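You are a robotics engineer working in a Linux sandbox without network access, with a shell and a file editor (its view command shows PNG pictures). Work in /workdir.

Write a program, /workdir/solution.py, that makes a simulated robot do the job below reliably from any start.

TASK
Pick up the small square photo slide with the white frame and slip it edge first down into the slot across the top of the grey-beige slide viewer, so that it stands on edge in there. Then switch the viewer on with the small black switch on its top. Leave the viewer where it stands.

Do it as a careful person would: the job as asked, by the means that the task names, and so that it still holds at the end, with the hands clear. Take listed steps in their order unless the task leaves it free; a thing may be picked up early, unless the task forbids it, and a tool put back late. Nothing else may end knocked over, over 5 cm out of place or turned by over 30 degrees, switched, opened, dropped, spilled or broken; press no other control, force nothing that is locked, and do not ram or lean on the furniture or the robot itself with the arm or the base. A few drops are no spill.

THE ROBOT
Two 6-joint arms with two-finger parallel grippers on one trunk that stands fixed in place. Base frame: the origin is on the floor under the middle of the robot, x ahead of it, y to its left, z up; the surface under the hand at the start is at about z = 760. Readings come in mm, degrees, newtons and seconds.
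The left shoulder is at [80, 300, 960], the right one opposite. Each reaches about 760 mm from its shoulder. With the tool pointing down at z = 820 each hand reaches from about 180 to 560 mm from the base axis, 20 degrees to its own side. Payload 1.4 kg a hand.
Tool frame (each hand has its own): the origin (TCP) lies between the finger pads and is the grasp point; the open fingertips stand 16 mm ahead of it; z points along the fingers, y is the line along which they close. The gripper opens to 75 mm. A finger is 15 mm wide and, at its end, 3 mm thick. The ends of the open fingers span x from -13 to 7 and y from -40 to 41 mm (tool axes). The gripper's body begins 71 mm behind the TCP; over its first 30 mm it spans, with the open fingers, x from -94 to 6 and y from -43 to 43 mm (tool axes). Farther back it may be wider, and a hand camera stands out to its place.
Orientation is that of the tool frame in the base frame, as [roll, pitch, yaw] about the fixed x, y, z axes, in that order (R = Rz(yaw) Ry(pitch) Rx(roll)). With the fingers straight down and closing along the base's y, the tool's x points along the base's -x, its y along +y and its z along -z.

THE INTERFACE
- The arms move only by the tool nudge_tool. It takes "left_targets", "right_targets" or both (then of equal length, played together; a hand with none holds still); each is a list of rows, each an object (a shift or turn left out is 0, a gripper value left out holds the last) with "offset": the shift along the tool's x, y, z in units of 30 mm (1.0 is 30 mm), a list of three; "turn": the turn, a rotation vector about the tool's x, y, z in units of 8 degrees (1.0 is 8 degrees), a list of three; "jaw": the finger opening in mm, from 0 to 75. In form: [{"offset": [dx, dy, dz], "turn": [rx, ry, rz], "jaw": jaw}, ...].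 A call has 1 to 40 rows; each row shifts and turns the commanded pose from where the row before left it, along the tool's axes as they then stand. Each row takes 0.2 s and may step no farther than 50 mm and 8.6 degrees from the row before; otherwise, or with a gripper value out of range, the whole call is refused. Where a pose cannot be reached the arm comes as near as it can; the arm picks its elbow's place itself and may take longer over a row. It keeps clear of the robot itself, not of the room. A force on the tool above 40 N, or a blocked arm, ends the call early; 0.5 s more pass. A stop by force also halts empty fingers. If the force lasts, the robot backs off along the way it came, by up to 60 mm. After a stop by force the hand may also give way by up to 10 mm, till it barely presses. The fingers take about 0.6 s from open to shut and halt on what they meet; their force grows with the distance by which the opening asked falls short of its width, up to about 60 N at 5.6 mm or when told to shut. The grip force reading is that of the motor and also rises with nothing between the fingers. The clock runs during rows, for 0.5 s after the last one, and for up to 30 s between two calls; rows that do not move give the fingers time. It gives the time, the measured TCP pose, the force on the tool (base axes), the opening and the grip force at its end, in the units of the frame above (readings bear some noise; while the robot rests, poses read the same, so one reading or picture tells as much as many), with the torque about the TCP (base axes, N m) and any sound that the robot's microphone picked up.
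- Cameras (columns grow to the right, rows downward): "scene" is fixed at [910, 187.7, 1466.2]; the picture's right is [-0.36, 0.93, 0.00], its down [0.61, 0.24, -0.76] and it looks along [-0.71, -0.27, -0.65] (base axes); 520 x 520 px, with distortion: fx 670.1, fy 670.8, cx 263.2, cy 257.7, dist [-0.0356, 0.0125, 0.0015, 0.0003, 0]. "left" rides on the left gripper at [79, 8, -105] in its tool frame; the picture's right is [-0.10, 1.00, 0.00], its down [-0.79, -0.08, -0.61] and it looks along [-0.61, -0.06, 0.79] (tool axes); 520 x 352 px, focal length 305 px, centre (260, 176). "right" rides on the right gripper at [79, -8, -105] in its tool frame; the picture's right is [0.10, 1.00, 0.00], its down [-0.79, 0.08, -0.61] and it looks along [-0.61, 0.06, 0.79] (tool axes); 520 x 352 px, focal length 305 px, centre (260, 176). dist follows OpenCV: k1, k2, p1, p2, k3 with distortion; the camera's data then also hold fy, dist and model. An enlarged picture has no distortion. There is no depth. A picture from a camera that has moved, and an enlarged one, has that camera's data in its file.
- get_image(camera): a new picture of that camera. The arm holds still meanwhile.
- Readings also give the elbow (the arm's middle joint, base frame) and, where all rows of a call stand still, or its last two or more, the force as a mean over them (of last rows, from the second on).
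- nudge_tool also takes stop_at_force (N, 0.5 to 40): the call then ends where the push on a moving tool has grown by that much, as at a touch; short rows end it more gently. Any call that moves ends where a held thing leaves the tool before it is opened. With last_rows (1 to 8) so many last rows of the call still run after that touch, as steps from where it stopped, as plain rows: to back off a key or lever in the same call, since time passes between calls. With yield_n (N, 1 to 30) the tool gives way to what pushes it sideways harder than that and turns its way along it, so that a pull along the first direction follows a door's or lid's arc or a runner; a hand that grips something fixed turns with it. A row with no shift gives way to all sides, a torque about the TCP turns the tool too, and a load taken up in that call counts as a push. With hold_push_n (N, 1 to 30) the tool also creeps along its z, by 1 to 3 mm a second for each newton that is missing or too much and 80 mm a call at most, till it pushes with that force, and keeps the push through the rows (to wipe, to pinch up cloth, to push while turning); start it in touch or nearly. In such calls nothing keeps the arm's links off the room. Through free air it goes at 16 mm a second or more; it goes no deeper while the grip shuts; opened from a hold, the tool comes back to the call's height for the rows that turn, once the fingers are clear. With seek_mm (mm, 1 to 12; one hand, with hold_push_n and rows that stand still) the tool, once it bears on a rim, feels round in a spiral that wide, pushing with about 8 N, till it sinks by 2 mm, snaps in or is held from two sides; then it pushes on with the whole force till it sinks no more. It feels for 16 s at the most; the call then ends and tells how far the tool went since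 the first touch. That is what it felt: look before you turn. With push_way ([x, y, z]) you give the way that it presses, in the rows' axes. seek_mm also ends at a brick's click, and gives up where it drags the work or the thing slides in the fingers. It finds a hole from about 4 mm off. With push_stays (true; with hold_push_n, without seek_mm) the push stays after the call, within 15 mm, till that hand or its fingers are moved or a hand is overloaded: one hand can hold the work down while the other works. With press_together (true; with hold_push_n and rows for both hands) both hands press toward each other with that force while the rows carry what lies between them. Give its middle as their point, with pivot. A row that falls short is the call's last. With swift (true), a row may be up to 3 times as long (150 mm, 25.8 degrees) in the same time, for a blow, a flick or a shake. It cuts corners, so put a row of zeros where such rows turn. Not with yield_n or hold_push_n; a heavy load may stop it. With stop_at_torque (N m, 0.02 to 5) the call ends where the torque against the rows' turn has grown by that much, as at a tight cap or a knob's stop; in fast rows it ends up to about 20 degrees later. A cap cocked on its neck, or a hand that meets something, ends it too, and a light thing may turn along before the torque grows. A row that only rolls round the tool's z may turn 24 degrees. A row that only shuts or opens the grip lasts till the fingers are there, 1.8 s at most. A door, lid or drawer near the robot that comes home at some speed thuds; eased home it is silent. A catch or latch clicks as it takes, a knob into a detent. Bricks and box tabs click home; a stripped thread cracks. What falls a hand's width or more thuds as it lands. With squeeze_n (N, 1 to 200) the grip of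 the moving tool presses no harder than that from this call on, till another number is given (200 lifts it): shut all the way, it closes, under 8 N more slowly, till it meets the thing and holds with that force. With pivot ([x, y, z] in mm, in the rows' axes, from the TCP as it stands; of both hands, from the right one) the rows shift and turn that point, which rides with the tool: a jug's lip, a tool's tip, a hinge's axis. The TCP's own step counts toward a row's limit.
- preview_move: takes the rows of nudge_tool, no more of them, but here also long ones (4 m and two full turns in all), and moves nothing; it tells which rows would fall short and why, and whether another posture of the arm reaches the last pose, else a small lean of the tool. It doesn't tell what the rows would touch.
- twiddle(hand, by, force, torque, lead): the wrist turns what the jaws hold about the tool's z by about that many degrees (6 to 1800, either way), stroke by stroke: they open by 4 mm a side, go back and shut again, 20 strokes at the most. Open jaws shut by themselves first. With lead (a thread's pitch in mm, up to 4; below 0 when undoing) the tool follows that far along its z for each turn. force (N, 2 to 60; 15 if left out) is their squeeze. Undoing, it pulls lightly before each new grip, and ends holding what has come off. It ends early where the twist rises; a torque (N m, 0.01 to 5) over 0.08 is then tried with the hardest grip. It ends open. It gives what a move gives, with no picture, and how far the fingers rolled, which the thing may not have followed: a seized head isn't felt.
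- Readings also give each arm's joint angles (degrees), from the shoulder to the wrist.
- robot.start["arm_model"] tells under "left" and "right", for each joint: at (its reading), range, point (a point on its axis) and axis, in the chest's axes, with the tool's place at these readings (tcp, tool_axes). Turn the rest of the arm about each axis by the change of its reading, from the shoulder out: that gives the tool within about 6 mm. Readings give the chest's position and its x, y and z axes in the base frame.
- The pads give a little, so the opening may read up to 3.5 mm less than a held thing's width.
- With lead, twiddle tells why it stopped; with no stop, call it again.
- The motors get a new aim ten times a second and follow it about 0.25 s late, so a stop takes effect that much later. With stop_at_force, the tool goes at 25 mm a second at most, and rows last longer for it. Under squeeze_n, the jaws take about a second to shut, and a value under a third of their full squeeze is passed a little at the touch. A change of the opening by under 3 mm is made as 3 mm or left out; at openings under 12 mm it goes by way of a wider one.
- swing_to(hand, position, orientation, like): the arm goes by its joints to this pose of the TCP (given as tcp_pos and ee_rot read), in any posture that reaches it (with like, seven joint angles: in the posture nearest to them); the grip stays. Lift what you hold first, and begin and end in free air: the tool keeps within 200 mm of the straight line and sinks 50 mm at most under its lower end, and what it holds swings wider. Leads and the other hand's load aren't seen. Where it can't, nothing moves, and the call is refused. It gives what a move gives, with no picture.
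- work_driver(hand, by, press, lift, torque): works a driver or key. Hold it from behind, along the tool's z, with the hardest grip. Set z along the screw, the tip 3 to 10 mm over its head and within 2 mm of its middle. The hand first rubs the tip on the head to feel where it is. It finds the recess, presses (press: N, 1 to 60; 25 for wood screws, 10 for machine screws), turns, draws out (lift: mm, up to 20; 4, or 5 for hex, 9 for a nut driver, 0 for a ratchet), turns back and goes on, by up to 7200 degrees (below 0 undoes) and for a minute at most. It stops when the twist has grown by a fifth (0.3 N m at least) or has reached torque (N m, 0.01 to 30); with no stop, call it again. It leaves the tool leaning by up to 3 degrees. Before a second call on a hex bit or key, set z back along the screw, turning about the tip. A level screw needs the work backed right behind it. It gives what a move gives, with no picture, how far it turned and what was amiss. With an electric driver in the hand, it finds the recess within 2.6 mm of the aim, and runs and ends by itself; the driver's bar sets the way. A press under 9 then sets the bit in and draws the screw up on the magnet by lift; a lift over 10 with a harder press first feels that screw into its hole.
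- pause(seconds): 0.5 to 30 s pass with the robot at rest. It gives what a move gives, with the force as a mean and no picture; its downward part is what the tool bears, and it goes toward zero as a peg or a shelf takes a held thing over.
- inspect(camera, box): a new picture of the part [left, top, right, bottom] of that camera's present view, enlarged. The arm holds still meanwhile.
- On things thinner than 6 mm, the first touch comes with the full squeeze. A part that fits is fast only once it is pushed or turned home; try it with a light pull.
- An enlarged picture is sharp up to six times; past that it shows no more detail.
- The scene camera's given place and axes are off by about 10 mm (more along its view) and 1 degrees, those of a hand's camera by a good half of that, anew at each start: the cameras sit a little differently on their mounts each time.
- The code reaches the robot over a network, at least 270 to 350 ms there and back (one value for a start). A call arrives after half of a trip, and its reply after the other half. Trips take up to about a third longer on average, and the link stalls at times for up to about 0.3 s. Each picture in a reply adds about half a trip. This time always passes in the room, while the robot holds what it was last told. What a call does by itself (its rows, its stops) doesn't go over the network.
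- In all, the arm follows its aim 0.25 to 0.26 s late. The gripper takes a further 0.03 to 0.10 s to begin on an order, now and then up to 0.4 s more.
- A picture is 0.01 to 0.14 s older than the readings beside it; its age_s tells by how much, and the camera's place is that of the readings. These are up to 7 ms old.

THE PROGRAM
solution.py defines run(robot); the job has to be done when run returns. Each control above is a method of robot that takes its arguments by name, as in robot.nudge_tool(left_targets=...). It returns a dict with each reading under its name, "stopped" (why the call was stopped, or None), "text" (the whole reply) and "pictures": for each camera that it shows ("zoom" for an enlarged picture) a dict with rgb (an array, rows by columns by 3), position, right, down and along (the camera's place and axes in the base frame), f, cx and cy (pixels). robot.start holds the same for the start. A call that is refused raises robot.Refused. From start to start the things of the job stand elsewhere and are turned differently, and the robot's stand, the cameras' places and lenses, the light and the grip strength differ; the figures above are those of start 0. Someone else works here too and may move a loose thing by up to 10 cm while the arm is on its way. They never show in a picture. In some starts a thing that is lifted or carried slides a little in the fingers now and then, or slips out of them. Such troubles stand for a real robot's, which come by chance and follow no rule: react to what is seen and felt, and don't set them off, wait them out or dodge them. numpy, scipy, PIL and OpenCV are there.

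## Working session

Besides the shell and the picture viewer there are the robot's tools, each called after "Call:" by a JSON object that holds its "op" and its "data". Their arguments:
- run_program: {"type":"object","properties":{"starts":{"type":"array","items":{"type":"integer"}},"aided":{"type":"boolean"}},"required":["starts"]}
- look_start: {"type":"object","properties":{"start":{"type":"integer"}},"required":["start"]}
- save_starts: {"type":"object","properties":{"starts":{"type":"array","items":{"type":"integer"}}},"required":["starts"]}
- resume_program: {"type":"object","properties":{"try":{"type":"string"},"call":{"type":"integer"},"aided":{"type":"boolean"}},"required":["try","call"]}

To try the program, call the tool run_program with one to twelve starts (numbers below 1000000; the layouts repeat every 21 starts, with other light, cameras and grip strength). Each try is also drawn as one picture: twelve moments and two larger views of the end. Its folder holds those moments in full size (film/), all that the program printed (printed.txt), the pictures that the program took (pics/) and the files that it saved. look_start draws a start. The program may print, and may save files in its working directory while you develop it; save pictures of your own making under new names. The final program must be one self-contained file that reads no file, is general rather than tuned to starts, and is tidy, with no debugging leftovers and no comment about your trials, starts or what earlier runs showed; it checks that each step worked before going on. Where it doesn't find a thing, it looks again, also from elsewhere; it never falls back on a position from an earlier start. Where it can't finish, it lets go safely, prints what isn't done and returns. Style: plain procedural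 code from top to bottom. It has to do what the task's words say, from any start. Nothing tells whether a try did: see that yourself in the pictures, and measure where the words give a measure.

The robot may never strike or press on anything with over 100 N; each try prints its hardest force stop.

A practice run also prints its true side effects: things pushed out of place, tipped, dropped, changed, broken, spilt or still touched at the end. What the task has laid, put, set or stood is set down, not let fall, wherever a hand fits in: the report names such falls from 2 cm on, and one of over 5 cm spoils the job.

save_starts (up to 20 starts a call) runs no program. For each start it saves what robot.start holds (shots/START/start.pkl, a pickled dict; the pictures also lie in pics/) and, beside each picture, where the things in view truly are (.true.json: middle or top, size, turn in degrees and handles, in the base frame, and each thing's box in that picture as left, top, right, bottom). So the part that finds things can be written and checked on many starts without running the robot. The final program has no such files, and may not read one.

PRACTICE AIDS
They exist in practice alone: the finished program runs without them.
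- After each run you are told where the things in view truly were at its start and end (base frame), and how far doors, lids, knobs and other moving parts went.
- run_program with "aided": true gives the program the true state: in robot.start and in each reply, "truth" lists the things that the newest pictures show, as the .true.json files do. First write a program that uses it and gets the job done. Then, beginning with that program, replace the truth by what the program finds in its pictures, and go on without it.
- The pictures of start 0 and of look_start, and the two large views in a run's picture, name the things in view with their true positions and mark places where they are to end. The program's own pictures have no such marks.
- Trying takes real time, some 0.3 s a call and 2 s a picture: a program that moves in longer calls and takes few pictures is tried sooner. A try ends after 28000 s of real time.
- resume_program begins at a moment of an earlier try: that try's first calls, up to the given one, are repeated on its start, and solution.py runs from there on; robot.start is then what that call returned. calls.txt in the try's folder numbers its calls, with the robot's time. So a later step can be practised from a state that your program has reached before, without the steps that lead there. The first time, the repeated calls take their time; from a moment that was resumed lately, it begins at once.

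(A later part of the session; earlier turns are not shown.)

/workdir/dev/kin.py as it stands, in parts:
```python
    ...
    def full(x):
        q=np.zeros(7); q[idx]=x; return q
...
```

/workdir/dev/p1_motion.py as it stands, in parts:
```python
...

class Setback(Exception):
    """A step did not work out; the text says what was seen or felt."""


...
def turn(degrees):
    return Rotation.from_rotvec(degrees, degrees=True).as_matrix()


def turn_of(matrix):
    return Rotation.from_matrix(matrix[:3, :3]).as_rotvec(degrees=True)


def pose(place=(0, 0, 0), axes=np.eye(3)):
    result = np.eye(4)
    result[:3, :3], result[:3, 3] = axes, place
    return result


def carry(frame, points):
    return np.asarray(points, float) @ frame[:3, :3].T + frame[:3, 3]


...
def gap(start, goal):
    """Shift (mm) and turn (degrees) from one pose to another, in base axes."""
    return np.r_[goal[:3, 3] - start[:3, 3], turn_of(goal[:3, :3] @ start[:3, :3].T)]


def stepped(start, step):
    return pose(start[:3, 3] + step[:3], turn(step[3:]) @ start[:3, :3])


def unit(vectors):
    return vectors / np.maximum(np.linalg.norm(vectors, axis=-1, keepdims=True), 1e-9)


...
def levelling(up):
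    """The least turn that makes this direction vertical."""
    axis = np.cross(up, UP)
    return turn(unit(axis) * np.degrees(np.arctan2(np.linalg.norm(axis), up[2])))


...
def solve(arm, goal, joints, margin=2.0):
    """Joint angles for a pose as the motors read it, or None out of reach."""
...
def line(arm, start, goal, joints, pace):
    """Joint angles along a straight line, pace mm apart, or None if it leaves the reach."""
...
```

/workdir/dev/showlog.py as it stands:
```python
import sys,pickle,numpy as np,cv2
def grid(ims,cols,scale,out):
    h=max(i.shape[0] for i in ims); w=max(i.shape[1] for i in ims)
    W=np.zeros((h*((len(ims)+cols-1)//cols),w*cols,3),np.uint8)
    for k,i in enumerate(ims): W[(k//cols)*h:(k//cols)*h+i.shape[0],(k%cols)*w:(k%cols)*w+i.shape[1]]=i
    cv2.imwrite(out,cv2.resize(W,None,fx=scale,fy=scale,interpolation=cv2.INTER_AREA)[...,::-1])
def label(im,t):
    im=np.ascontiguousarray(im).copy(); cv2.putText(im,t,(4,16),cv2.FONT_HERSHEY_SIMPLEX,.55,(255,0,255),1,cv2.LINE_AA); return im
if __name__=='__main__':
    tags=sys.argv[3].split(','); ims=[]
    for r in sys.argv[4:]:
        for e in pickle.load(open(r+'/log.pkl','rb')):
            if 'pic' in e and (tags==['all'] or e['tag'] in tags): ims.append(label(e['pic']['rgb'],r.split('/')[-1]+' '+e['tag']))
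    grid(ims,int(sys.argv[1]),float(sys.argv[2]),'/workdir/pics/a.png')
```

View /workdir/pics/a.png

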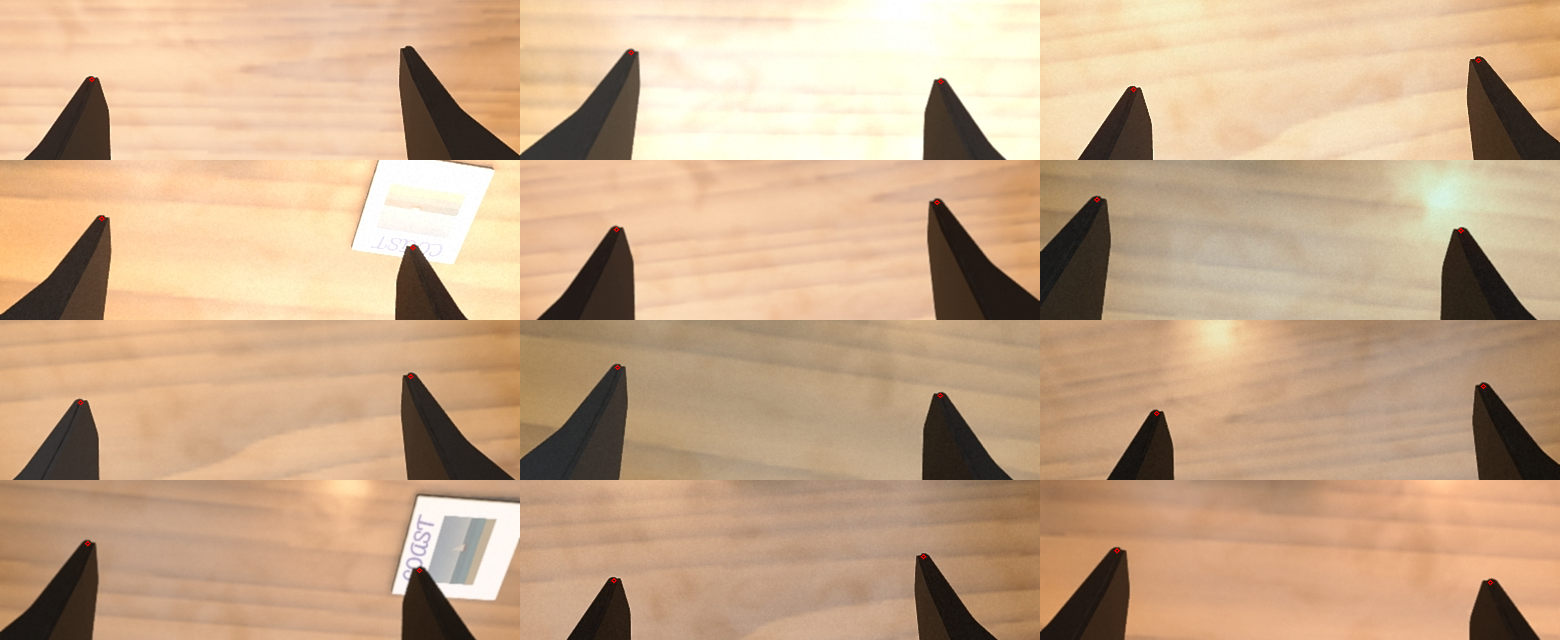

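```bash
cd /workdir; cat > dev/p0_models.py <<'EOF'
import cv2
import numpy as np
from scipy.spatial.transform import Rotation

UP = np.array([0.0, 0.0, 1.0])
TABLE = 760.0
DEAD_BAND = np.array([0.18, 0.52, 0.22, 0.0, 0.35, 0.0])

SLIDE, THICK = 50.0, 3.0
FLOOR, MOUTH = 22.0, 52.0
BLOCKS = [((4, -50, 0), (78, 50, 85), 8.0),
          ((-34, -50, 0), (-4, 50, 52), 4.0),
          ((-4, 28, 22), (4, 50, 52), 0.0),
          ((-4, -50, 22), (4, -28, 52), 0.0)]
ROCKER = np.array([47.0, 25.0, 85.0])
FINGER = [(16, -1, 3), (-2, -18, 8), (-32, -46, 21), (-52, -72, 28), (-62, -94, 29), (-71, -94, 29)]
TIP = np.array([5.0, 1.3, 15.5])
HEEL = np.array([-1.0, 0.0, 16.0])
EOF
python3 - <<'EOF'
s=open('/workdir/dev/p1_motion.py').read()
s=s[s.index("\n\nclass Setback"):]
open('/workdir/dev/p1_motion.py','w').write(s)
EOF
cat > dev/p2_vision.py <<'EOF'


# ---------------------------------------------------------------- shapes

def viewer_distance(points):
    """Distance from the viewer's surface, for points in the viewer's frame."""
    distances = []
    for low, high, radius in BLOCKS:
        out = np.maximum(np.add(low, radius) - points, points - np.subtract(high, radius))
        distances.append(np.linalg.norm(np.maximum(out, 0), axis=-1) + np.minimum(out.max(axis=-1), 0) - radius)
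    return np.min(distances, axis=0)


def box_edges(low, high, radius, eye, piece):
    """Pieces of a rounded box's edges seen from the eye: two ends, and how vague each is."""
    low, high, found = np.add(low, radius), np.subtract(high, radius), []
    for along in range(3):
        across = [(along + 1) % 3, (along + 2) % 3]
        for signs in np.array([(1, 1), (1, -1), (-1, 1), (-1, -1)]):
            core = np.where(signs > 0, high[across], low[across])
            sight = eye[across] - core
            if (sight * signs > radius).all():
                normal, vague = unit(signs), radius / 3
            else:
                share = min(radius / np.linalg.norm(sight), 1.0)
                sideways = unit(sight)[::-1] * [-1, 1] * np.sqrt(1 - share ** 2)
                normal, vague = share * unit(sight) + sideways * np.sign(sideways @ signs), radius / 40
                if (normal * signs < 0).any():
                    continue
            marks = np.linspace(low[along] + 0.7, high[along] - 0.7, int((high[along] - low[along]) / piece) + 2)
            points = np.zeros((len(marks), 3))
            points[:, along], points[:, across] = marks, core + radius * normal
            found += [np.r_[first, second, vague] for first, second in zip(points, points[1:])]
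    return found


def viewer_edges(eye):
    edges = np.array([edge for block in BLOCKS for edge in box_edges(*block, eye, 11.0)])
    middles = (edges[:, :3] + edges[:, 3:6]) / 2
    edges[middles[:, 2] < 5, 6] = 1.5
    sight = middles[:, None] + unit(eye - middles)[:, None] * np.geomspace(0.7, 130, 45)[:, None]
    return edges[viewer_distance(sight).min(axis=1) > -0.15]


def slide_edges(eye):
    marks = np.linspace(-0.45, 0.45, 6) * SLIDE
    side = np.c_[marks, np.full(6, SLIDE / 2), np.zeros(6)]
    sides = [side @ turn([0, 0, 90 * quarter]).T for quarter in range(4)]
    return np.concatenate([np.c_[points[:-1], points[1:], np.zeros(5)] for points in sides])


def finger_sections(jaw, side):
    """Corners of the finger's cross sections from tip to root, in the tool's frame."""
    return np.array([[(x, side * (jaw / 2 + y), z) for x in (back, 6.5) for y in (0, thick)]
                     for z, back, thick in FINGER])


# ---------------------------------------------------------------- pictures

def project(picture, points):
    """Pixels of points given in the camera's frame."""
    depth = np.maximum(points[..., 2:], 1e-3)
    return points[..., :2] / depth * picture["f"] + [picture["cx"] - 0.5, picture["cy"] - 0.5]


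def rays(picture, pixels):
    flat = (np.asarray(pixels, float) - [picture["cx"] - 0.5, picture["cy"] - 0.5]) / picture["f"]
    return np.concatenate([flat, np.ones_like(flat[..., :1])], axis=-1)


def sample(image, pixels):
    """Colours at these pixels; not a number outside the picture."""
    flat = np.clip(pixels, -9, 9999).reshape(-1, pixels.shape[-2], 2).astype(np.float32)
    colours = cv2.remap(image, flat, None, cv2.INTER_LINEAR, borderValue=[np.nan] * 3)
    return colours.reshape(pixels.shape[:-1] + image.shape[2:])


def uncovered(picture, hulls):
    """The picture's colours, blanked behind these point sets (camera frame)."""
    mask = np.zeros(picture["rgb"].shape[:2], np.uint8)
    for points in hulls:
        cv2.fillConvexPoly(mask, cv2.convexHull(np.int32(np.clip(project(picture, points), -9999, 9999))), 1)
    image = picture["rgb"].astype(np.float32)
    image[cv2.dilate(mask, np.ones((3, 3), np.uint8), iterations=int(picture["f"] / 150)) > 0] = np.nan
    return image


def hand_hulls(eye, jaw):
    sections = [finger_sections(jaw, side) for side in (1, -1)]
    parts = [finger[index:index + 2].reshape(-1, 3) for finger in sections for index in range(len(FINGER) - 1)]
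    parts.append([(x, y, z) for x in (-94, 6) for y in (-75, 75) for z in (-68, -90)])
    return [carry(np.linalg.inv(eye), points) for points in parts]


def finger_tips(picture):
    """Pixels of the two fingers' outermost corners, dark against the table."""
    grey = cv2.GaussianBlur(picture["rgb"].max(axis=2).astype(np.float32), (0, 0), 0.8)
    grey = grey[:grey.shape[0] * 3 // 4]
    tips, half = [], grey.shape[1] // 2
    for left in (0, half):
        part = grey[:, left:left + half]
        level = np.percentile(part[-40:], 10), np.percentile(part[:half // 2], 50)
        for _ in range(2):
            count, labels = cv2.connectedComponents(np.uint8(part < np.mean(level)))
            width = np.bincount(labels[-1], minlength=count)[1:]
            if not width.any():
                return None
            rows, columns = np.nonzero(labels == width.argmax() + 1)
            top = rows < rows.min() + 6
            row, column = rows[top].mean(), columns[top].mean()
            near = part[max(int(row) - 12, 0):int(row) + 24, max(int(column) - 16, 0):int(column) + 16]
            level = np.percentile(near, [5, 70])
        tips.append([column + left, row])
    return np.array(tips)


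def eye_from_tips(picture, eye, jaw):
    """The camera's pose on the tool, corrected so that it sees the fingertips where they are."""
    tips = finger_tips(picture)
    if tips is None:
        return None
    first, second = rays(picture, tips) @ eye[:3, :3].T
    normal = unit(np.cross(first, second))
    closing = unit([0, 1, 0] - normal * normal[1])
    righting = turn(np.degrees(np.cross(closing, [0, 1, 0])))
    span = jaw + 2 * TIP[1]
    depths = np.linalg.lstsq(np.c_[-first, second], closing * span, rcond=None)[0]
    place = [TIP[0], -span / 2, TIP[2]] - righting @ first * depths[0]
    if np.linalg.norm(place - eye[:3, 3]) > 35 or closing[1] < np.cos(np.radians(3)):
        return None
    return pose(place, righting @ eye[:3, :3])


def edge_profiles(picture, image, frame, edges, reach, bright_inside):
    """For each edge piece, the contrast at each offset across it and its motion per pose step."""
    points = edges[:, None, :3] + (edges[:, None, 3:6] - edges[:, None, :3]) * np.linspace(0, 1, 15)[:, None]
    pixels = project(picture, carry(frame, points))
    normals = unit(pixels[:, -1] - pixels[:, 0])[:, ::-1] * [1, -1]
    if bright_inside:
        normals *= np.sign(np.sum(normals * (pixels[:, 7] - project(picture, frame[:3, 3])), axis=1))[:, None]
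    offsets = np.arange(-reach - 1, reach + 2)
    colours = sample(image, pixels[:, :, None] + normals[:, None, None] * offsets[:, None]).mean(axis=1)
    change = colours[:, 2:] - colours[:, :-2]
    contrast = np.maximum(-change @ [0.3, 0.5, 0.9], 0) if bright_inside else np.linalg.norm(change, axis=2)
    moved = [project(picture, carry(frame @ stepped(np.eye(4), step), points[:, 7])) for step in np.eye(6) * 0.1]
    return contrast, np.einsum("pnk,nk->np", moved - pixels[:, 7], normals) * 10


def fit_edges(picture, image, guess, edges_for, spread, bright_inside=False):
    """Fit a thing's pose (camera frame) to the edges in a picture.

    spread is the guess's uncertainty along and about the thing's axes. Gives the pose, the share
    of its visible edges that were found, and the uncertainty that is left.
    """
    frame, spread, random = guess, np.array(spread, float), np.random.default_rng(0)
    scale = picture["f"] / np.linalg.norm(guess[:3, 3])
    for narrowing in (1.0, 0.4, 0.15):
        edges = edges_for(np.linalg.inv(frame)[:3, 3])
        reach = int(np.clip(3 * scale * narrowing * spread[:3].max(), 6, 90))
        contrast, slope = edge_profiles(picture, image, frame, edges, reach, bright_inside)
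        strength = np.nan_to_num(contrast / (contrast + 25), nan=0.15)
        strength = cv2.GaussianBlur(strength, (0, 1), 0.6 + reach / 30)
        so_far = gap(np.eye(4), np.linalg.inv(guess) @ frame)
        middle, cover = np.zeros(6), np.diag((spread * narrowing * 1.2) ** 2)
        for _ in range(4):
            steps = np.r_[[middle], random.multivariate_normal(middle, cover, 3000)]
            columns = np.clip(np.rint(steps @ slope.T).astype(int) + reach, 0, 2 * reach)
            score = strength[np.arange(len(edges)), columns].sum(axis=1)
            score -= 0.1 * (((steps + so_far) / spread) ** 2).sum(axis=1)
            best = steps[np.argsort(-score)[:40]]
            middle, cover = best[0], np.cov(best.T)
        frame = frame @ stepped(np.eye(4), middle)
    for reach in (5, 3, 3):
        edges = edges_for(np.linalg.inv(frame)[:3, 3])
        contrast, slope = edge_profiles(picture, image, frame, edges, reach, bright_inside)
        seen = np.isfinite(contrast).all(axis=1)
        contrast, slope, vague = contrast[seen], slope[seen], edges[seen, 6] * scale
        peak = np.argmax(contrast[:, 1:-1] * np.hanning(2 * reach + 5)[3:-3], axis=1) + 1
        before, at, after = [contrast[np.arange(len(peak)), peak + shift] for shift in (-1, 0, 1)]
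        miss = peak - reach + np.clip((after - before) / np.maximum(2 * (2 * at - before - after), 1e-6), -1, 1)
        noise = np.sqrt(0.35 ** 2 + vague ** 2 + (6 / (at + 0.1)) ** 2)
        so_far, step = gap(np.eye(4), np.linalg.inv(guess) @ frame), np.zeros(6)
        for _ in range(6):
            weight = 1 / (noise ** 2 + (miss - slope @ step) ** 2 / 2)
            knowledge = slope.T @ (slope * weight[:, None]) + np.diag(spread ** -2)
            step = np.linalg.solve(knowledge, slope.T @ (weight * miss) - so_far / spread ** 2)
        frame = frame @ stepped(np.eye(4), step)
    found = (at > 9) & (np.abs(miss - slope @ step) < 1 + vague)
    return frame, found.sum() / max(len(found), 12), np.sqrt(np.diag(np.linalg.inv(knowledge)))


def white_squares(picture):
    """Corner pixels of bright four-sided patches that have a darker window."""
    white = cv2.GaussianBlur(picture["rgb"].min(axis=2), (0, 0), 0.7)
    found = []
    for level in np.linspace(np.percentile(white, 20), white.max() - 3, 22):
        contours = cv2.findContours(np.uint8(white > level), cv2.RETR_CCOMP, cv2.CHAIN_APPROX_SIMPLE)[0]
        for contour in contours:
            if len(contour) < 4 or cv2.contourArea(contour, True) > -120:
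                continue
            hull = cv2.convexHull(contour)
            corners = cv2.approxPolyN(hull, 4).reshape(-1, 2).astype(np.float32) if len(hull) >= 4 else []
            if len(corners) != 4 or cv2.contourArea(contour) < 0.85 * cv2.contourArea(corners):
                continue
            middle = corners.mean(axis=0)
            rim = np.concatenate([np.linspace(corners[i - 1], corners[i], 8) for i in range(4)]) - middle
            window, frame, around = [np.nanmedian(sample(np.float32(white), middle + share * rim))
                                     for share in (0.3, 0.84, 1.2)]
            if frame > around + 6 and frame > window + 4:
                found.append(corners[::-1] if cv2.contourArea(corners, True) > 0 else corners)
    return found


def square_poses(picture, corners):
    """Poses (camera frame) of the slide's upper face that fit four corner pixels."""
    square = np.array([(-1, 1, 0), (1, 1, 0), (1, -1, 0), (-1, -1, 0)]) * SLIDE / 2
    _, turns, places, _ = cv2.solvePnPGeneric(square, rays(picture, corners[::-1])[:, :2].copy(), np.eye(3), None,
                                              flags=cv2.SOLVEPNP_IPPE_SQUARE)
    return [pose(place.ravel(), cv2.Rodrigues(rotation)[0]) for rotation, place in zip(turns, places)]
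EOF
cd dev; cat > common.py <<'EOF'
import pickle,glob,types,sys,time,warnings
for f in ['p0_models','p1_motion','p2_vision']: exec(open(f'/workdir/dev/{f}.py').read())
from showlog import grid,label
np.set_printoptions(precision=2,suppress=True,linewidth=200)
def logs(*pats):
  for pat in pats:
    for r in sorted(glob.glob('/workdir/runs/'+pat+'/log.pkl')): yield r.split('/')[-2], pickle.load(open(r,'rb'))
def draw(im,pic,frame,edges,col=(0,255,0)):
    for e in edges:
        a,b=project(pic,carry(frame,e[:6].reshape(2,3)))
        cv2.line(im,tuple(np.int32(np.clip(a,-2000,2000)*16)),tuple(np.int32(np.clip(b,-2000,2000)*16)),col if e[6]<.5 else (0,128,255),1,cv2.LINE_AA,4)
def truth_of(e,name):
    for t in e['truth'] or []:
        if t['name']==name: return t
EOF
cat > t8.py <<'EOF'
exec(open('common.py').read())
ims=[]
for name,L in logs('008*','011*'):
    eye={e['hand']:eye_from_tips(e['pic'],e['eye'],e['jaw']) for e in L if e['tag']=='tips'}
    print(name,[gap([e for e in L if e['tag']=='tips' and e['hand']==h][0]['eye'],eye[h]) for h in eye])
    for e in L:
        if e['tag'] in('s1','s1z','s2','s2z'):
            pic=e['pic']; cam=e['read']@eye['right']; t0=time.time()
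            sq=white_squares(pic)
            if not sq: print('  none',e['tag']); continue
            tr=truth_of(e,'photo slide')
            F=max([F for c in sq for F in square_poses(pic,c)],key=lambda F:(cam@F)[2,2]-abs((cam@F)[2,3]-763)/300)
            im=uncovered(pic,hand_hulls(eye['right'],e['jaw']))
            F,share,sd=fit_edges(pic,im,F,slide_edges,[1,1,4,6,6,2],True)
            W=cam@F; E=levelling(W[:3,2]); p=e['read'][:3,3]+E@(W[:3,3]-e['read'][:3,3])
            yaw=np.degrees(np.arctan2(W[1,0],W[0,0]))
            print('  ',e['tag'].ljust(3),len(sq),round(share,2),'sd',sd[2:5],'tool',(eye['right']@F)[:3,3],'tilt',turn_of(E)[:2],'poserr',p-tr['centre']-[0,0,2],'yawerr',round((yaw-tr['yaw']+45)%90-45,1),round(time.time()-t0,2))
            o=np.nan_to_num(im,nan=0)*.5+pic['rgb']*.5; o=np.uint8(o); draw(o,pic,F,slide_edges(0)); 
            if e['tag']=='s1': ims.append(label(o,name))
grid(ims[:6],3,1,'../pics/a.png')
EOF
python3 t8.py
```

```text
008_start18 [array([ 2.01,  2.92, -7.31, -0.28, -0.  ,  0.47]), array([  6.85,  -2.68, -13.69,   0.31,   0.  ,  -0.51])]
   s1  6 1.0 sd [0.81 3.   3.02] tool [-35.83   4.27 111.06] tilt [0.37 1.54] poserr [-0.71  2.79 -2.27] yawerr 3.9 0.06
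   s1z 6 1.0 sd [0.42 1.81 1.6 ] tool [-36.69   4.33 112.7 ] tilt [0.39 2.42] poserr [-2.52  2.93 -3.91] yawerr 3.9 0.04
008_start24 [array([-2.19, -1.38,  4.42, -0.03, -0.  ,  0.05]), array([ 6.12, -0.45, -9.62,  0.28,  0.  , -0.46])]
   s1  9 1.0 sd [0.59 2.67 2.44] tool [-21.4    1.87  82.49] tilt [-1.69 -1.62] poserr [ 1.52 -1.98 -2.18] yawerr 2.1 0.04
   s1z 11 1.0 sd [0.27 1.52 1.52] tool [-21.67   1.89  82.73] tilt [ 0.39 -1.76] poserr [ 1.74  1.1  -3.38] yawerr 2.1 0.03
   s2  8 1.0 sd [0.39 2.02 2.02] tool [-4.69 -0.19 49.29] tilt [-0.8  -1.79] poserr [ 1.21  0.54 -2.45] yawerr 2.1 0.04
   s2z 10 1.0 sd [0.19 1.13 1.13] tool [-5.02 -0.16 49.72] tilt [ 1.04 -2.37] poserr [ 1.68  2.06 -3.65] yawerr 2.1 0.04
011_start0 [array([-0.79,  0.94, -7.63,  0.01, -0.  , -0.01]), array([-8.12,  4.37,  6.48,  0.01, -0.  , -0.01])]
   s1  8 1.0 sd [0.47 2.11 2.12] tool [-19.29   2.8   81.56] tilt [0.4  4.01] poserr [-0.9   1.55  2.9 ] yawerr -0.9 0.03
   s1z 12 1.0 sd [0.23 1.16 1.17] tool [-19.59   2.82  82.13] tilt [-0.2   3.69] poserr [-0.47  0.73  2.04] yawerr -0.9 0.04
  none s2
   s2z 3 0.83 sd [1.81 0.5  4.13] tool [-191.37   87.13  191.3 ] tilt [-57.8   21.42] poserr [ -37.11 -222.11  -30.46] yawerr 19.0 0.04
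011_start13 [array([-0.35,  3.58, -1.44,  0.13,  0.  , -0.21]), array([ 0.77, -0.31, -6.58,  0.06, -0.  , -0.11])]
   s1  10 1.0 sd [0.46 0.83 0.42] tool [26.85 -0.79 81.24] tilt [-1.6   0.29] poserr [ 0.08  3.68 -1.55] yawerr -1.6 0.04
   s1z 1 0.92 sd [0.3  0.48 1.59] tool [24.89 -0.86 82.33] tilt [ 3.08 -2.92] poserr [ 5.88 12.63 -2.22] yawerr -0.9 0.03
   s2  9 1.0 sd [0.32 0.57 0.29] tool [17.89  2.8  40.89] tilt [-1.27  0.52] poserr [-0.32  3.36 -1.07] yawerr -1.8 0.04
   s2z 9 1.0 sd [0.16 0.29 0.15] tool [17.79  2.85 41.3 ] tilt [-1.59  0.49] poserr [-0.26  3.31 -1.41] yawerr -1.7 0.03
011_start16 [array([ 3.5 , -4.11, -1.51,  0.08,  0.  , -0.13]), array([ 2.27,  0.9 , -1.37, -0.04,  0.  ,  0.07])]
   s1  9 1.0 sd [0.56 2.37 2.65] tool [-28.39  -0.35  86.07] tilt [0.83 1.9 ] poserr [-2.04  6.39 -2.34] yawerr 0.0 0.03
   s1z 10 1.0 sd [0.28 1.32 1.47] tool [-28.65  -0.35  86.65] tilt [-0.49  1.4 ] poserr [-1.27  4.29 -2.57] yawerr 0.1 0.03
   s2  9 1.0 sd [0.76 2.22 2.43] tool [-21.27  26.77  82.28] tilt [-3.12  1.28] poserr [-0.92 -0.34 -1.34] yawerr -0.3 0.03
   s2z 11 1.0 sd [0.29 1.26 1.29] tool [-21.7   26.87  83.  ] tilt [-0.81  1.08] poserr [-0.66  3.03 -3.31] yawerr -0.3 0.03
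011_start2 [array([ 12.89,   4.46, -12.36,   0.2 ,  -0.  ,  -0.31]), array([-5.09, -0.79, 13.5 ,  0.1 , -0.  , -0.16])]
   s1  9 1.0 sd [0.59 2.54 2.6 ] tool [-27.86  -0.05 111.12] tilt [-1.02 -0.01] poserr [-0.53  8.51  2.11] yawerr 2.2 0.03
   s1z 11 1.0 sd [0.28 1.47 1.58] tool [-28.26  -0.01 111.82] tilt [-2.4  0.2] poserr [-0.9   5.81  0.64] yawerr 2.2 0.03
011_start22 [array([ 1.52, -2.27, -0.05,  0.34,  0.  , -0.53]), array([-0.61, -2.08,  2.45,  0.15,  0.  , -0.24])]
   s1  8 1.0 sd [0.55 1.96 2.41] tool [-25.61   3.61  83.25] tilt [-0.67 -1.18] poserr [ 3.42 -5.05 -2.79] yawerr -2.7 0.03
   s1z 14 1.0 sd [0.28 1.09 1.31] tool [-26.18   3.65  84.31] tilt [-0.03 -0.87] poserr [ 3.04 -4.08 -3.87] yawerr -2.7 0.04
   s2  8 1.0 sd [0.36 1.4  1.7 ] tool [-4.81  2.97 49.05] tilt [-0.37 -1.18] poserr [ 3.11 -4.32 -3.51] yawerr -2.6 0.03
   s2z 13 1.0 sd [0.18 0.75 0.89] tool [-5.15  3.01 49.73] tilt [ 0.   -0.87] poserr [ 2.93 -4.   -4.21] yawerr -2.6 0.04
011_start23 [array([-6.98,  3.07,  9.27, -0.15,  0.  ,  0.25]), array([ 6.09,  9.81, -6.89,  0.22, -0.  , -0.35])]
   s1  11 1.0 sd [0.74 2.95 2.97] tool [-27.33   0.22 112.98] tilt [-1.24  1.72] poserr [-5.23  7.87  1.76] yawerr 2.0 0.04
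   s1z 11 1.0 sd [0.37 1.69 1.77] tool [-27.57   0.22 113.37] tilt [-1.88  1.16] poserr [-4.15  6.58  0.9 ] yawerr 2.0 0.04
011_start7 [array([-1.43, -1.77,  2.72, -0.1 ,  0.  ,  0.16]), array([  8.95,  -3.52, -10.02,   0.08,  -0.  ,  -0.12])]
   s1  11 1.0 sd [0.74 2.37 2.24] tool [-24.51   2.69  87.97] tilt [-2.7  -1.56] poserr [ 2.21 -5.15 -3.73] yawerr -0.9 0.04
   s1z 12 1.0 sd [0.33 1.38 1.43] tool [-24.66   2.67  88.07] tilt [-0.8  -0.88] poserr [ 1.15 -2.18 -4.82] yawerr -0.9 0.03
   s2  10 1.0 sd [0.45 1.96 2.02] tool [-4.55  4.92 58.38] tilt [-0.04 -1.11] poserr [ 1.   -3.31 -5.81] yawerr -1.0 0.04
   s2z 11 1.0 sd [0.24 1.   1.06] tool [-4.65  4.97 58.56] tilt [-0.3  -0.74] poserr [ 0.63 -3.58 -5.99] yawerr -1.0 0.04
011_start8 [array([ 3.06, -1.07, -2.99,  0.12,  0.  , -0.19]), array([-0.63, -3.47,  3.48,  0.13, -0.  , -0.21])]
   s1  8 1.0 sd [0.84 2.11 2.57] tool [-37.01   1.73 110.3 ] tilt [ 0.45 -5.79] poserr [ 9.49  1.26 -2.32] yawerr -2.0 0.04
   s1z 9 1.0 sd [0.38 1.16 1.59] tool [-37.29   1.78 110.99] tilt [ 1.65 -3.26] poserr [ 4.37  3.76 -2.26] yawerr -2.0 0.04<string>:207: RuntimeWarning: All-NaN slice encountered
```

View /workdir/pics/a.png

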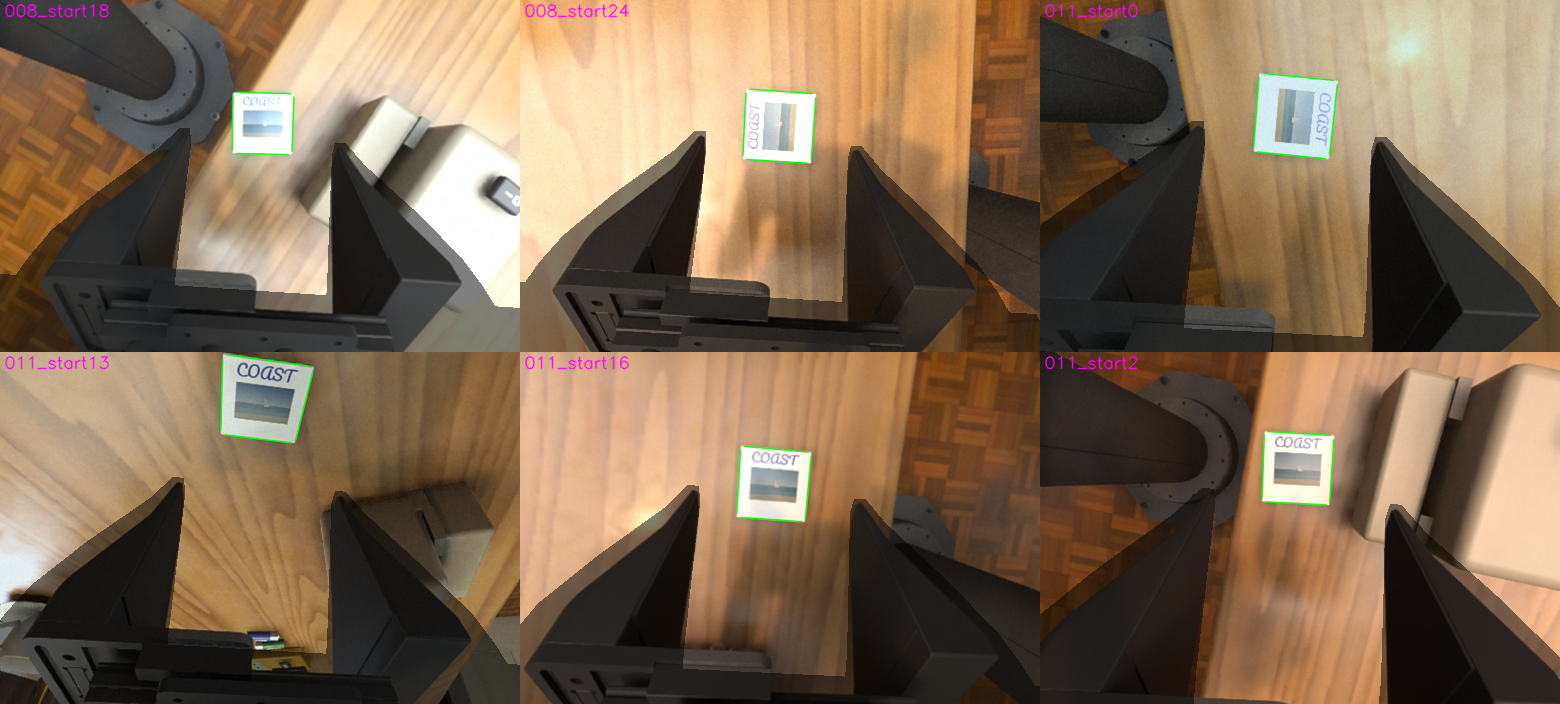

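```bash
cd /workdir; ls; ls dev runs; cat dev/p0_models.py dev/p1_motion.py
```

```text
dev
pics
runs
shots
solution.py
start0
dev:
base0.py
common.py
e1.py
e2.py
e3.py
e4.py
kin.py
p0_models.py
p1_motion.py
p2_vision.py
sheet.py
showlog.py
t1.py
t2.py
t3.py
t4.py
t5.py
t6.py
t7.py
t8.py

runs:
002_start1
004_start1
005_start1
006_start2
007_start7
008_start18
008_start24
009_start18
009_start24
010_start18
010_start7
011_start0
011_start11
011_start13
011_start16
011_start2
011_start22
011_start23
011_start7
011_start8
011_start9
import cv2
import numpy as np
from scipy.spatial.transform import Rotation

UP = np.array([0.0, 0.0, 1.0])
TABLE = 760.0
DEAD_BAND = np.array([0.18, 0.52, 0.22, 0.0, 0.35, 0.0])

SLIDE, THICK = 50.0, 3.0
FLOOR, MOUTH = 22.0, 52.0
BLOCKS = [((4, -50, 0), (78, 50, 85), 8.0),
          ((-34, -50, 0), (-4, 50, 52), 4.0),
          ((-4, 28, 22), (4, 50, 52), 0.0),
          ((-4, -50, 22), (4, -28, 52), 0.0)]
ROCKER = np.array([47.0, 25.0, 85.0])
FINGER = [(16, -1, 3), (-2, -18, 8), (-32, -46, 21), (-52, -72, 28), (-62, -94, 29), (-71, -94, 29)]
TIP = np.array([5.0, 1.3, 15.5])
HEEL = np.array([-1.0, 0.0, 16.0])


class Setback(Exception):
    """A step did not work out; the text says what was seen or felt."""


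# ---------------------------------------------------------------- poses

def turn(degrees):
    return Rotation.from_rotvec(degrees, degrees=True).as_matrix()


def turn_of(matrix):
    return Rotation.from_matrix(matrix[:3, :3]).as_rotvec(degrees=True)


def pose(place=(0, 0, 0), axes=np.eye(3)):
    result = np.eye(4)
    result[:3, :3], result[:3, 3] = axes, place
    return result


def carry(frame, points):
    return np.asarray(points, float) @ frame[:3, :3].T + frame[:3, 3]


def shifted(frame, by):
    return pose(by) @ frame


def gap(start, goal):
    """Shift (mm) and turn (degrees) from one pose to another, in base axes."""
    return np.r_[goal[:3, 3] - start[:3, 3], turn_of(goal[:3, :3] @ start[:3, :3].T)]


def stepped(start, step):
    return pose(start[:3, 3] + step[:3], turn(step[3:]) @ start[:3, :3])


def unit(vectors):
    return vectors / np.maximum(np.linalg.norm(vectors, axis=-1, keepdims=True), 1e-9)


def leaning(heading, lean):
    """Tool axes with the camera's side toward the heading and the fingers leaning that way."""
    return turn([0, 0, heading]) @ turn([0, -lean, 0]) @ np.diag([1.0, -1.0, -1.0])


def levelling(up):
    """The least turn that makes this direction vertical."""
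    axis = np.cross(up, UP)
    return turn(unit(axis) * np.degrees(np.arctan2(np.linalg.norm(axis), up[2])))


# ---------------------------------------------------------------- arms

def make_arm(robot, hand):
    model = robot.start["arm_model"][hand]
    used = np.linalg.norm(model["axis"], axis=1) > 0.5
    chest = pose(robot.start["chest position"], np.array(robot.start["chest axes"]).T)
    arm = {"robot": robot, "hand": hand, "side": 1 if hand == "left" else -1,
           "home": np.array(model["at"])[used], "range": np.array(model["range"])[used],
           "points": carry(chest, model["point"])[used],
           "axes": unit(np.array(model["axis"])[used] @ chest[:3, :3].T),
           "tool": chest @ pose(model["tcp"], turn(turn_of(np.array(model["tool_axes"]).T))),
           "tilt": np.eye(3), "way": np.zeros(6)}
    arm["joints"] = arm["aim"] = arm["home"]
    take_readings(arm, robot.start)
    arm["aim"] = arm["joints"]
    arm["eye"] = np.linalg.inv(arm["read"]) @ camera_pose(robot.start["pictures"][hand])
    return arm


def forward(arm, joints):
    """Tool pose at these joint angles, and its change per degree of each joint."""
    chain, points, axes = np.eye(4), [], []
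    turns = turn(arm["axes"] * (joints - arm["home"])[:, None])
    for point, axis, rotation in zip(arm["points"], arm["axes"], turns):
        points.append(carry(chain, point))
        axes.append(chain[:3, :3] @ axis)
        chain = chain @ pose(point - rotation @ point, rotation)
    tool = chain @ arm["tool"]
    return tool, np.c_[np.radians(np.cross(axes, tool[:3, 3] - points)), axes].T


def solve(arm, goal, joints, margin=2.0):
    """Joint angles for a pose as the motors read it, or None out of reach."""
    weight = np.array([1, 1, 1, 4, 4, 4.0])
    low, high = arm["range"][:, 0] + margin, arm["range"][:, 1] - margin
    for _ in range(30):
        tool, slope = forward(arm, joints)
        miss, slope = gap(tool, goal) * weight, slope * weight[:, None]
        if np.abs(miss).max() < 0.01:
            return joints
        step = np.linalg.solve(slope.T @ slope + 0.01 * np.eye(6), slope.T @ miss)
        joints = np.clip(joints + step / max(1.0, np.abs(step).max() / 20), low, high)
    return None


def take_readings(arm, reply):
    hand = arm["hand"]
    axes = Rotation.from_euler("xyz", reply[hand + "_ee_rot"], degrees=True).as_matrix()
    arm["read"] = pose(reply[hand + "_tcp_pos"], axes)
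    arm["jaw"] = reply[hand + "_grip_width"]
    arm["force"] = np.array(reply[hand + "_contact_force"])
    arm["reply"] = reply
    joints = solve(arm, arm["read"], arm["joints"], margin=-10.0)
    arm["joints"] = arm["joints"] if joints is None else joints


def tool_pose(arm):
    """The tool's pose: its reading, righted by the tilt that the camera last measured."""
    return pose(arm["read"][:3, 3], arm["tilt"] @ arm["read"][:3, :3])


def joints_for(arm, goal, near=None, margin=2.0):
    as_read = pose(goal[:3, 3], arm["tilt"].T @ goal[:3, :3])
    return solve(arm, as_read, arm["joints"] if near is None else near, margin)


def play(arm, aims, jaw=None, **options):
    """Send a list of joint aims as rows; True if nothing ended the call early."""
    last, rows = forward(arm, arm["aim"])[0], []
    for aim in aims:
        goal = forward(arm, aim)[0]
        whole, start = gap(last, goal), last
        count = int(max(np.linalg.norm(whole[:3]) / 45, np.linalg.norm(whole[3:]) / 8.3)) + 1
        for part in range(1, count + 1):
            here = stepped(start, whole * part / count)
            step = np.linalg.inv(last) @ here
            rows.append({"offset": (step[:3, 3] / 30).tolist(), "turn": (turn_of(step) / 8).tolist()})
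            last = here
    if jaw is not None:
        rows[0]["jaw"] = float(jaw)
    for first in range(0, len(rows), 40):
        reply = arm["robot"].nudge_tool(**{arm["hand"] + "_targets": rows[first:first + 40]}, **options)
        take_readings(arm, reply)
        if reply["stopped"] or "out of reach" in reply["text"]:
            arm["aim"], arm["way"] = arm["joints"], np.zeros(6)
            return False
    arm["aim"] = aims[-1]
    return True


def follow(arm, path, jaw=None, gain=1.0, **options):
    """Go through a list of joint angles, leading each joint by its friction's dead band."""
    start = arm["joints"]
    base = arm["aim"] - DEAD_BAND * arm["way"]
    aims, last = [], start
    for joints in path:
        way = np.clip((joints - last) * len(path) / 0.4, -1, 1)
        arm["way"] = arm["way"] + np.abs(way) * (np.sign(way) - arm["way"])
        aims.append(base + gain * (joints - start) + DEAD_BAND * arm["way"])
        last = joints
    low, high = arm["range"][:, 0] + 0.5, arm["range"][:, 1] - 0.5
    return play(arm, [np.clip(aim, low, high) for aim in aims], jaw, **options)


def line(arm, start, goal, joints, pace):
    """Joint angles along a straight line, pace mm apart, or None if it leaves the reach."""
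    whole, path = gap(start, goal), []
    count = int(max(np.linalg.norm(whole[:3]) / pace, np.linalg.norm(whole[3:]) / 6)) + 1
    for part in range(1, count + 1):
        joints = joints_for(arm, stepped(start, whole * part / count), joints, margin=0.5)
        if joints is None:
            return None
        path.append(joints)
    return path


def glide(arm, goal, pace=20.0, jaw=None, **options):
    path = line(arm, tool_pose(arm), goal, arm["joints"], pace)
    if path is None:
        raise Setback("a pose is out of the arm's reach")
    return follow(arm, path, jaw, **options)


def settle(arm, goal, pace=10.0, within=0.8):
    """Glide to a pose and correct until the readings agree with it."""
    for attempt in range(6):
        if not glide(arm, goal, pace, gain=0.6 if attempt else 1.0):
            return False
        miss = gap(tool_pose(arm), goal)
        if np.abs(miss[:3]).max() < within and np.abs(miss[3:]).max() < 0.35:
            break
    return True


def sweep(start, goal):
    count = int(np.abs(goal - start).max() / 5) + 1
    return [start + (goal - start) * part / count for part in range(1, count + 1)]


def camera_pose(picture):
    axes = np.c_[picture["right"], picture["down"], picture["along"]]
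    return pose(picture["position"], turn(turn_of(axes)))
```

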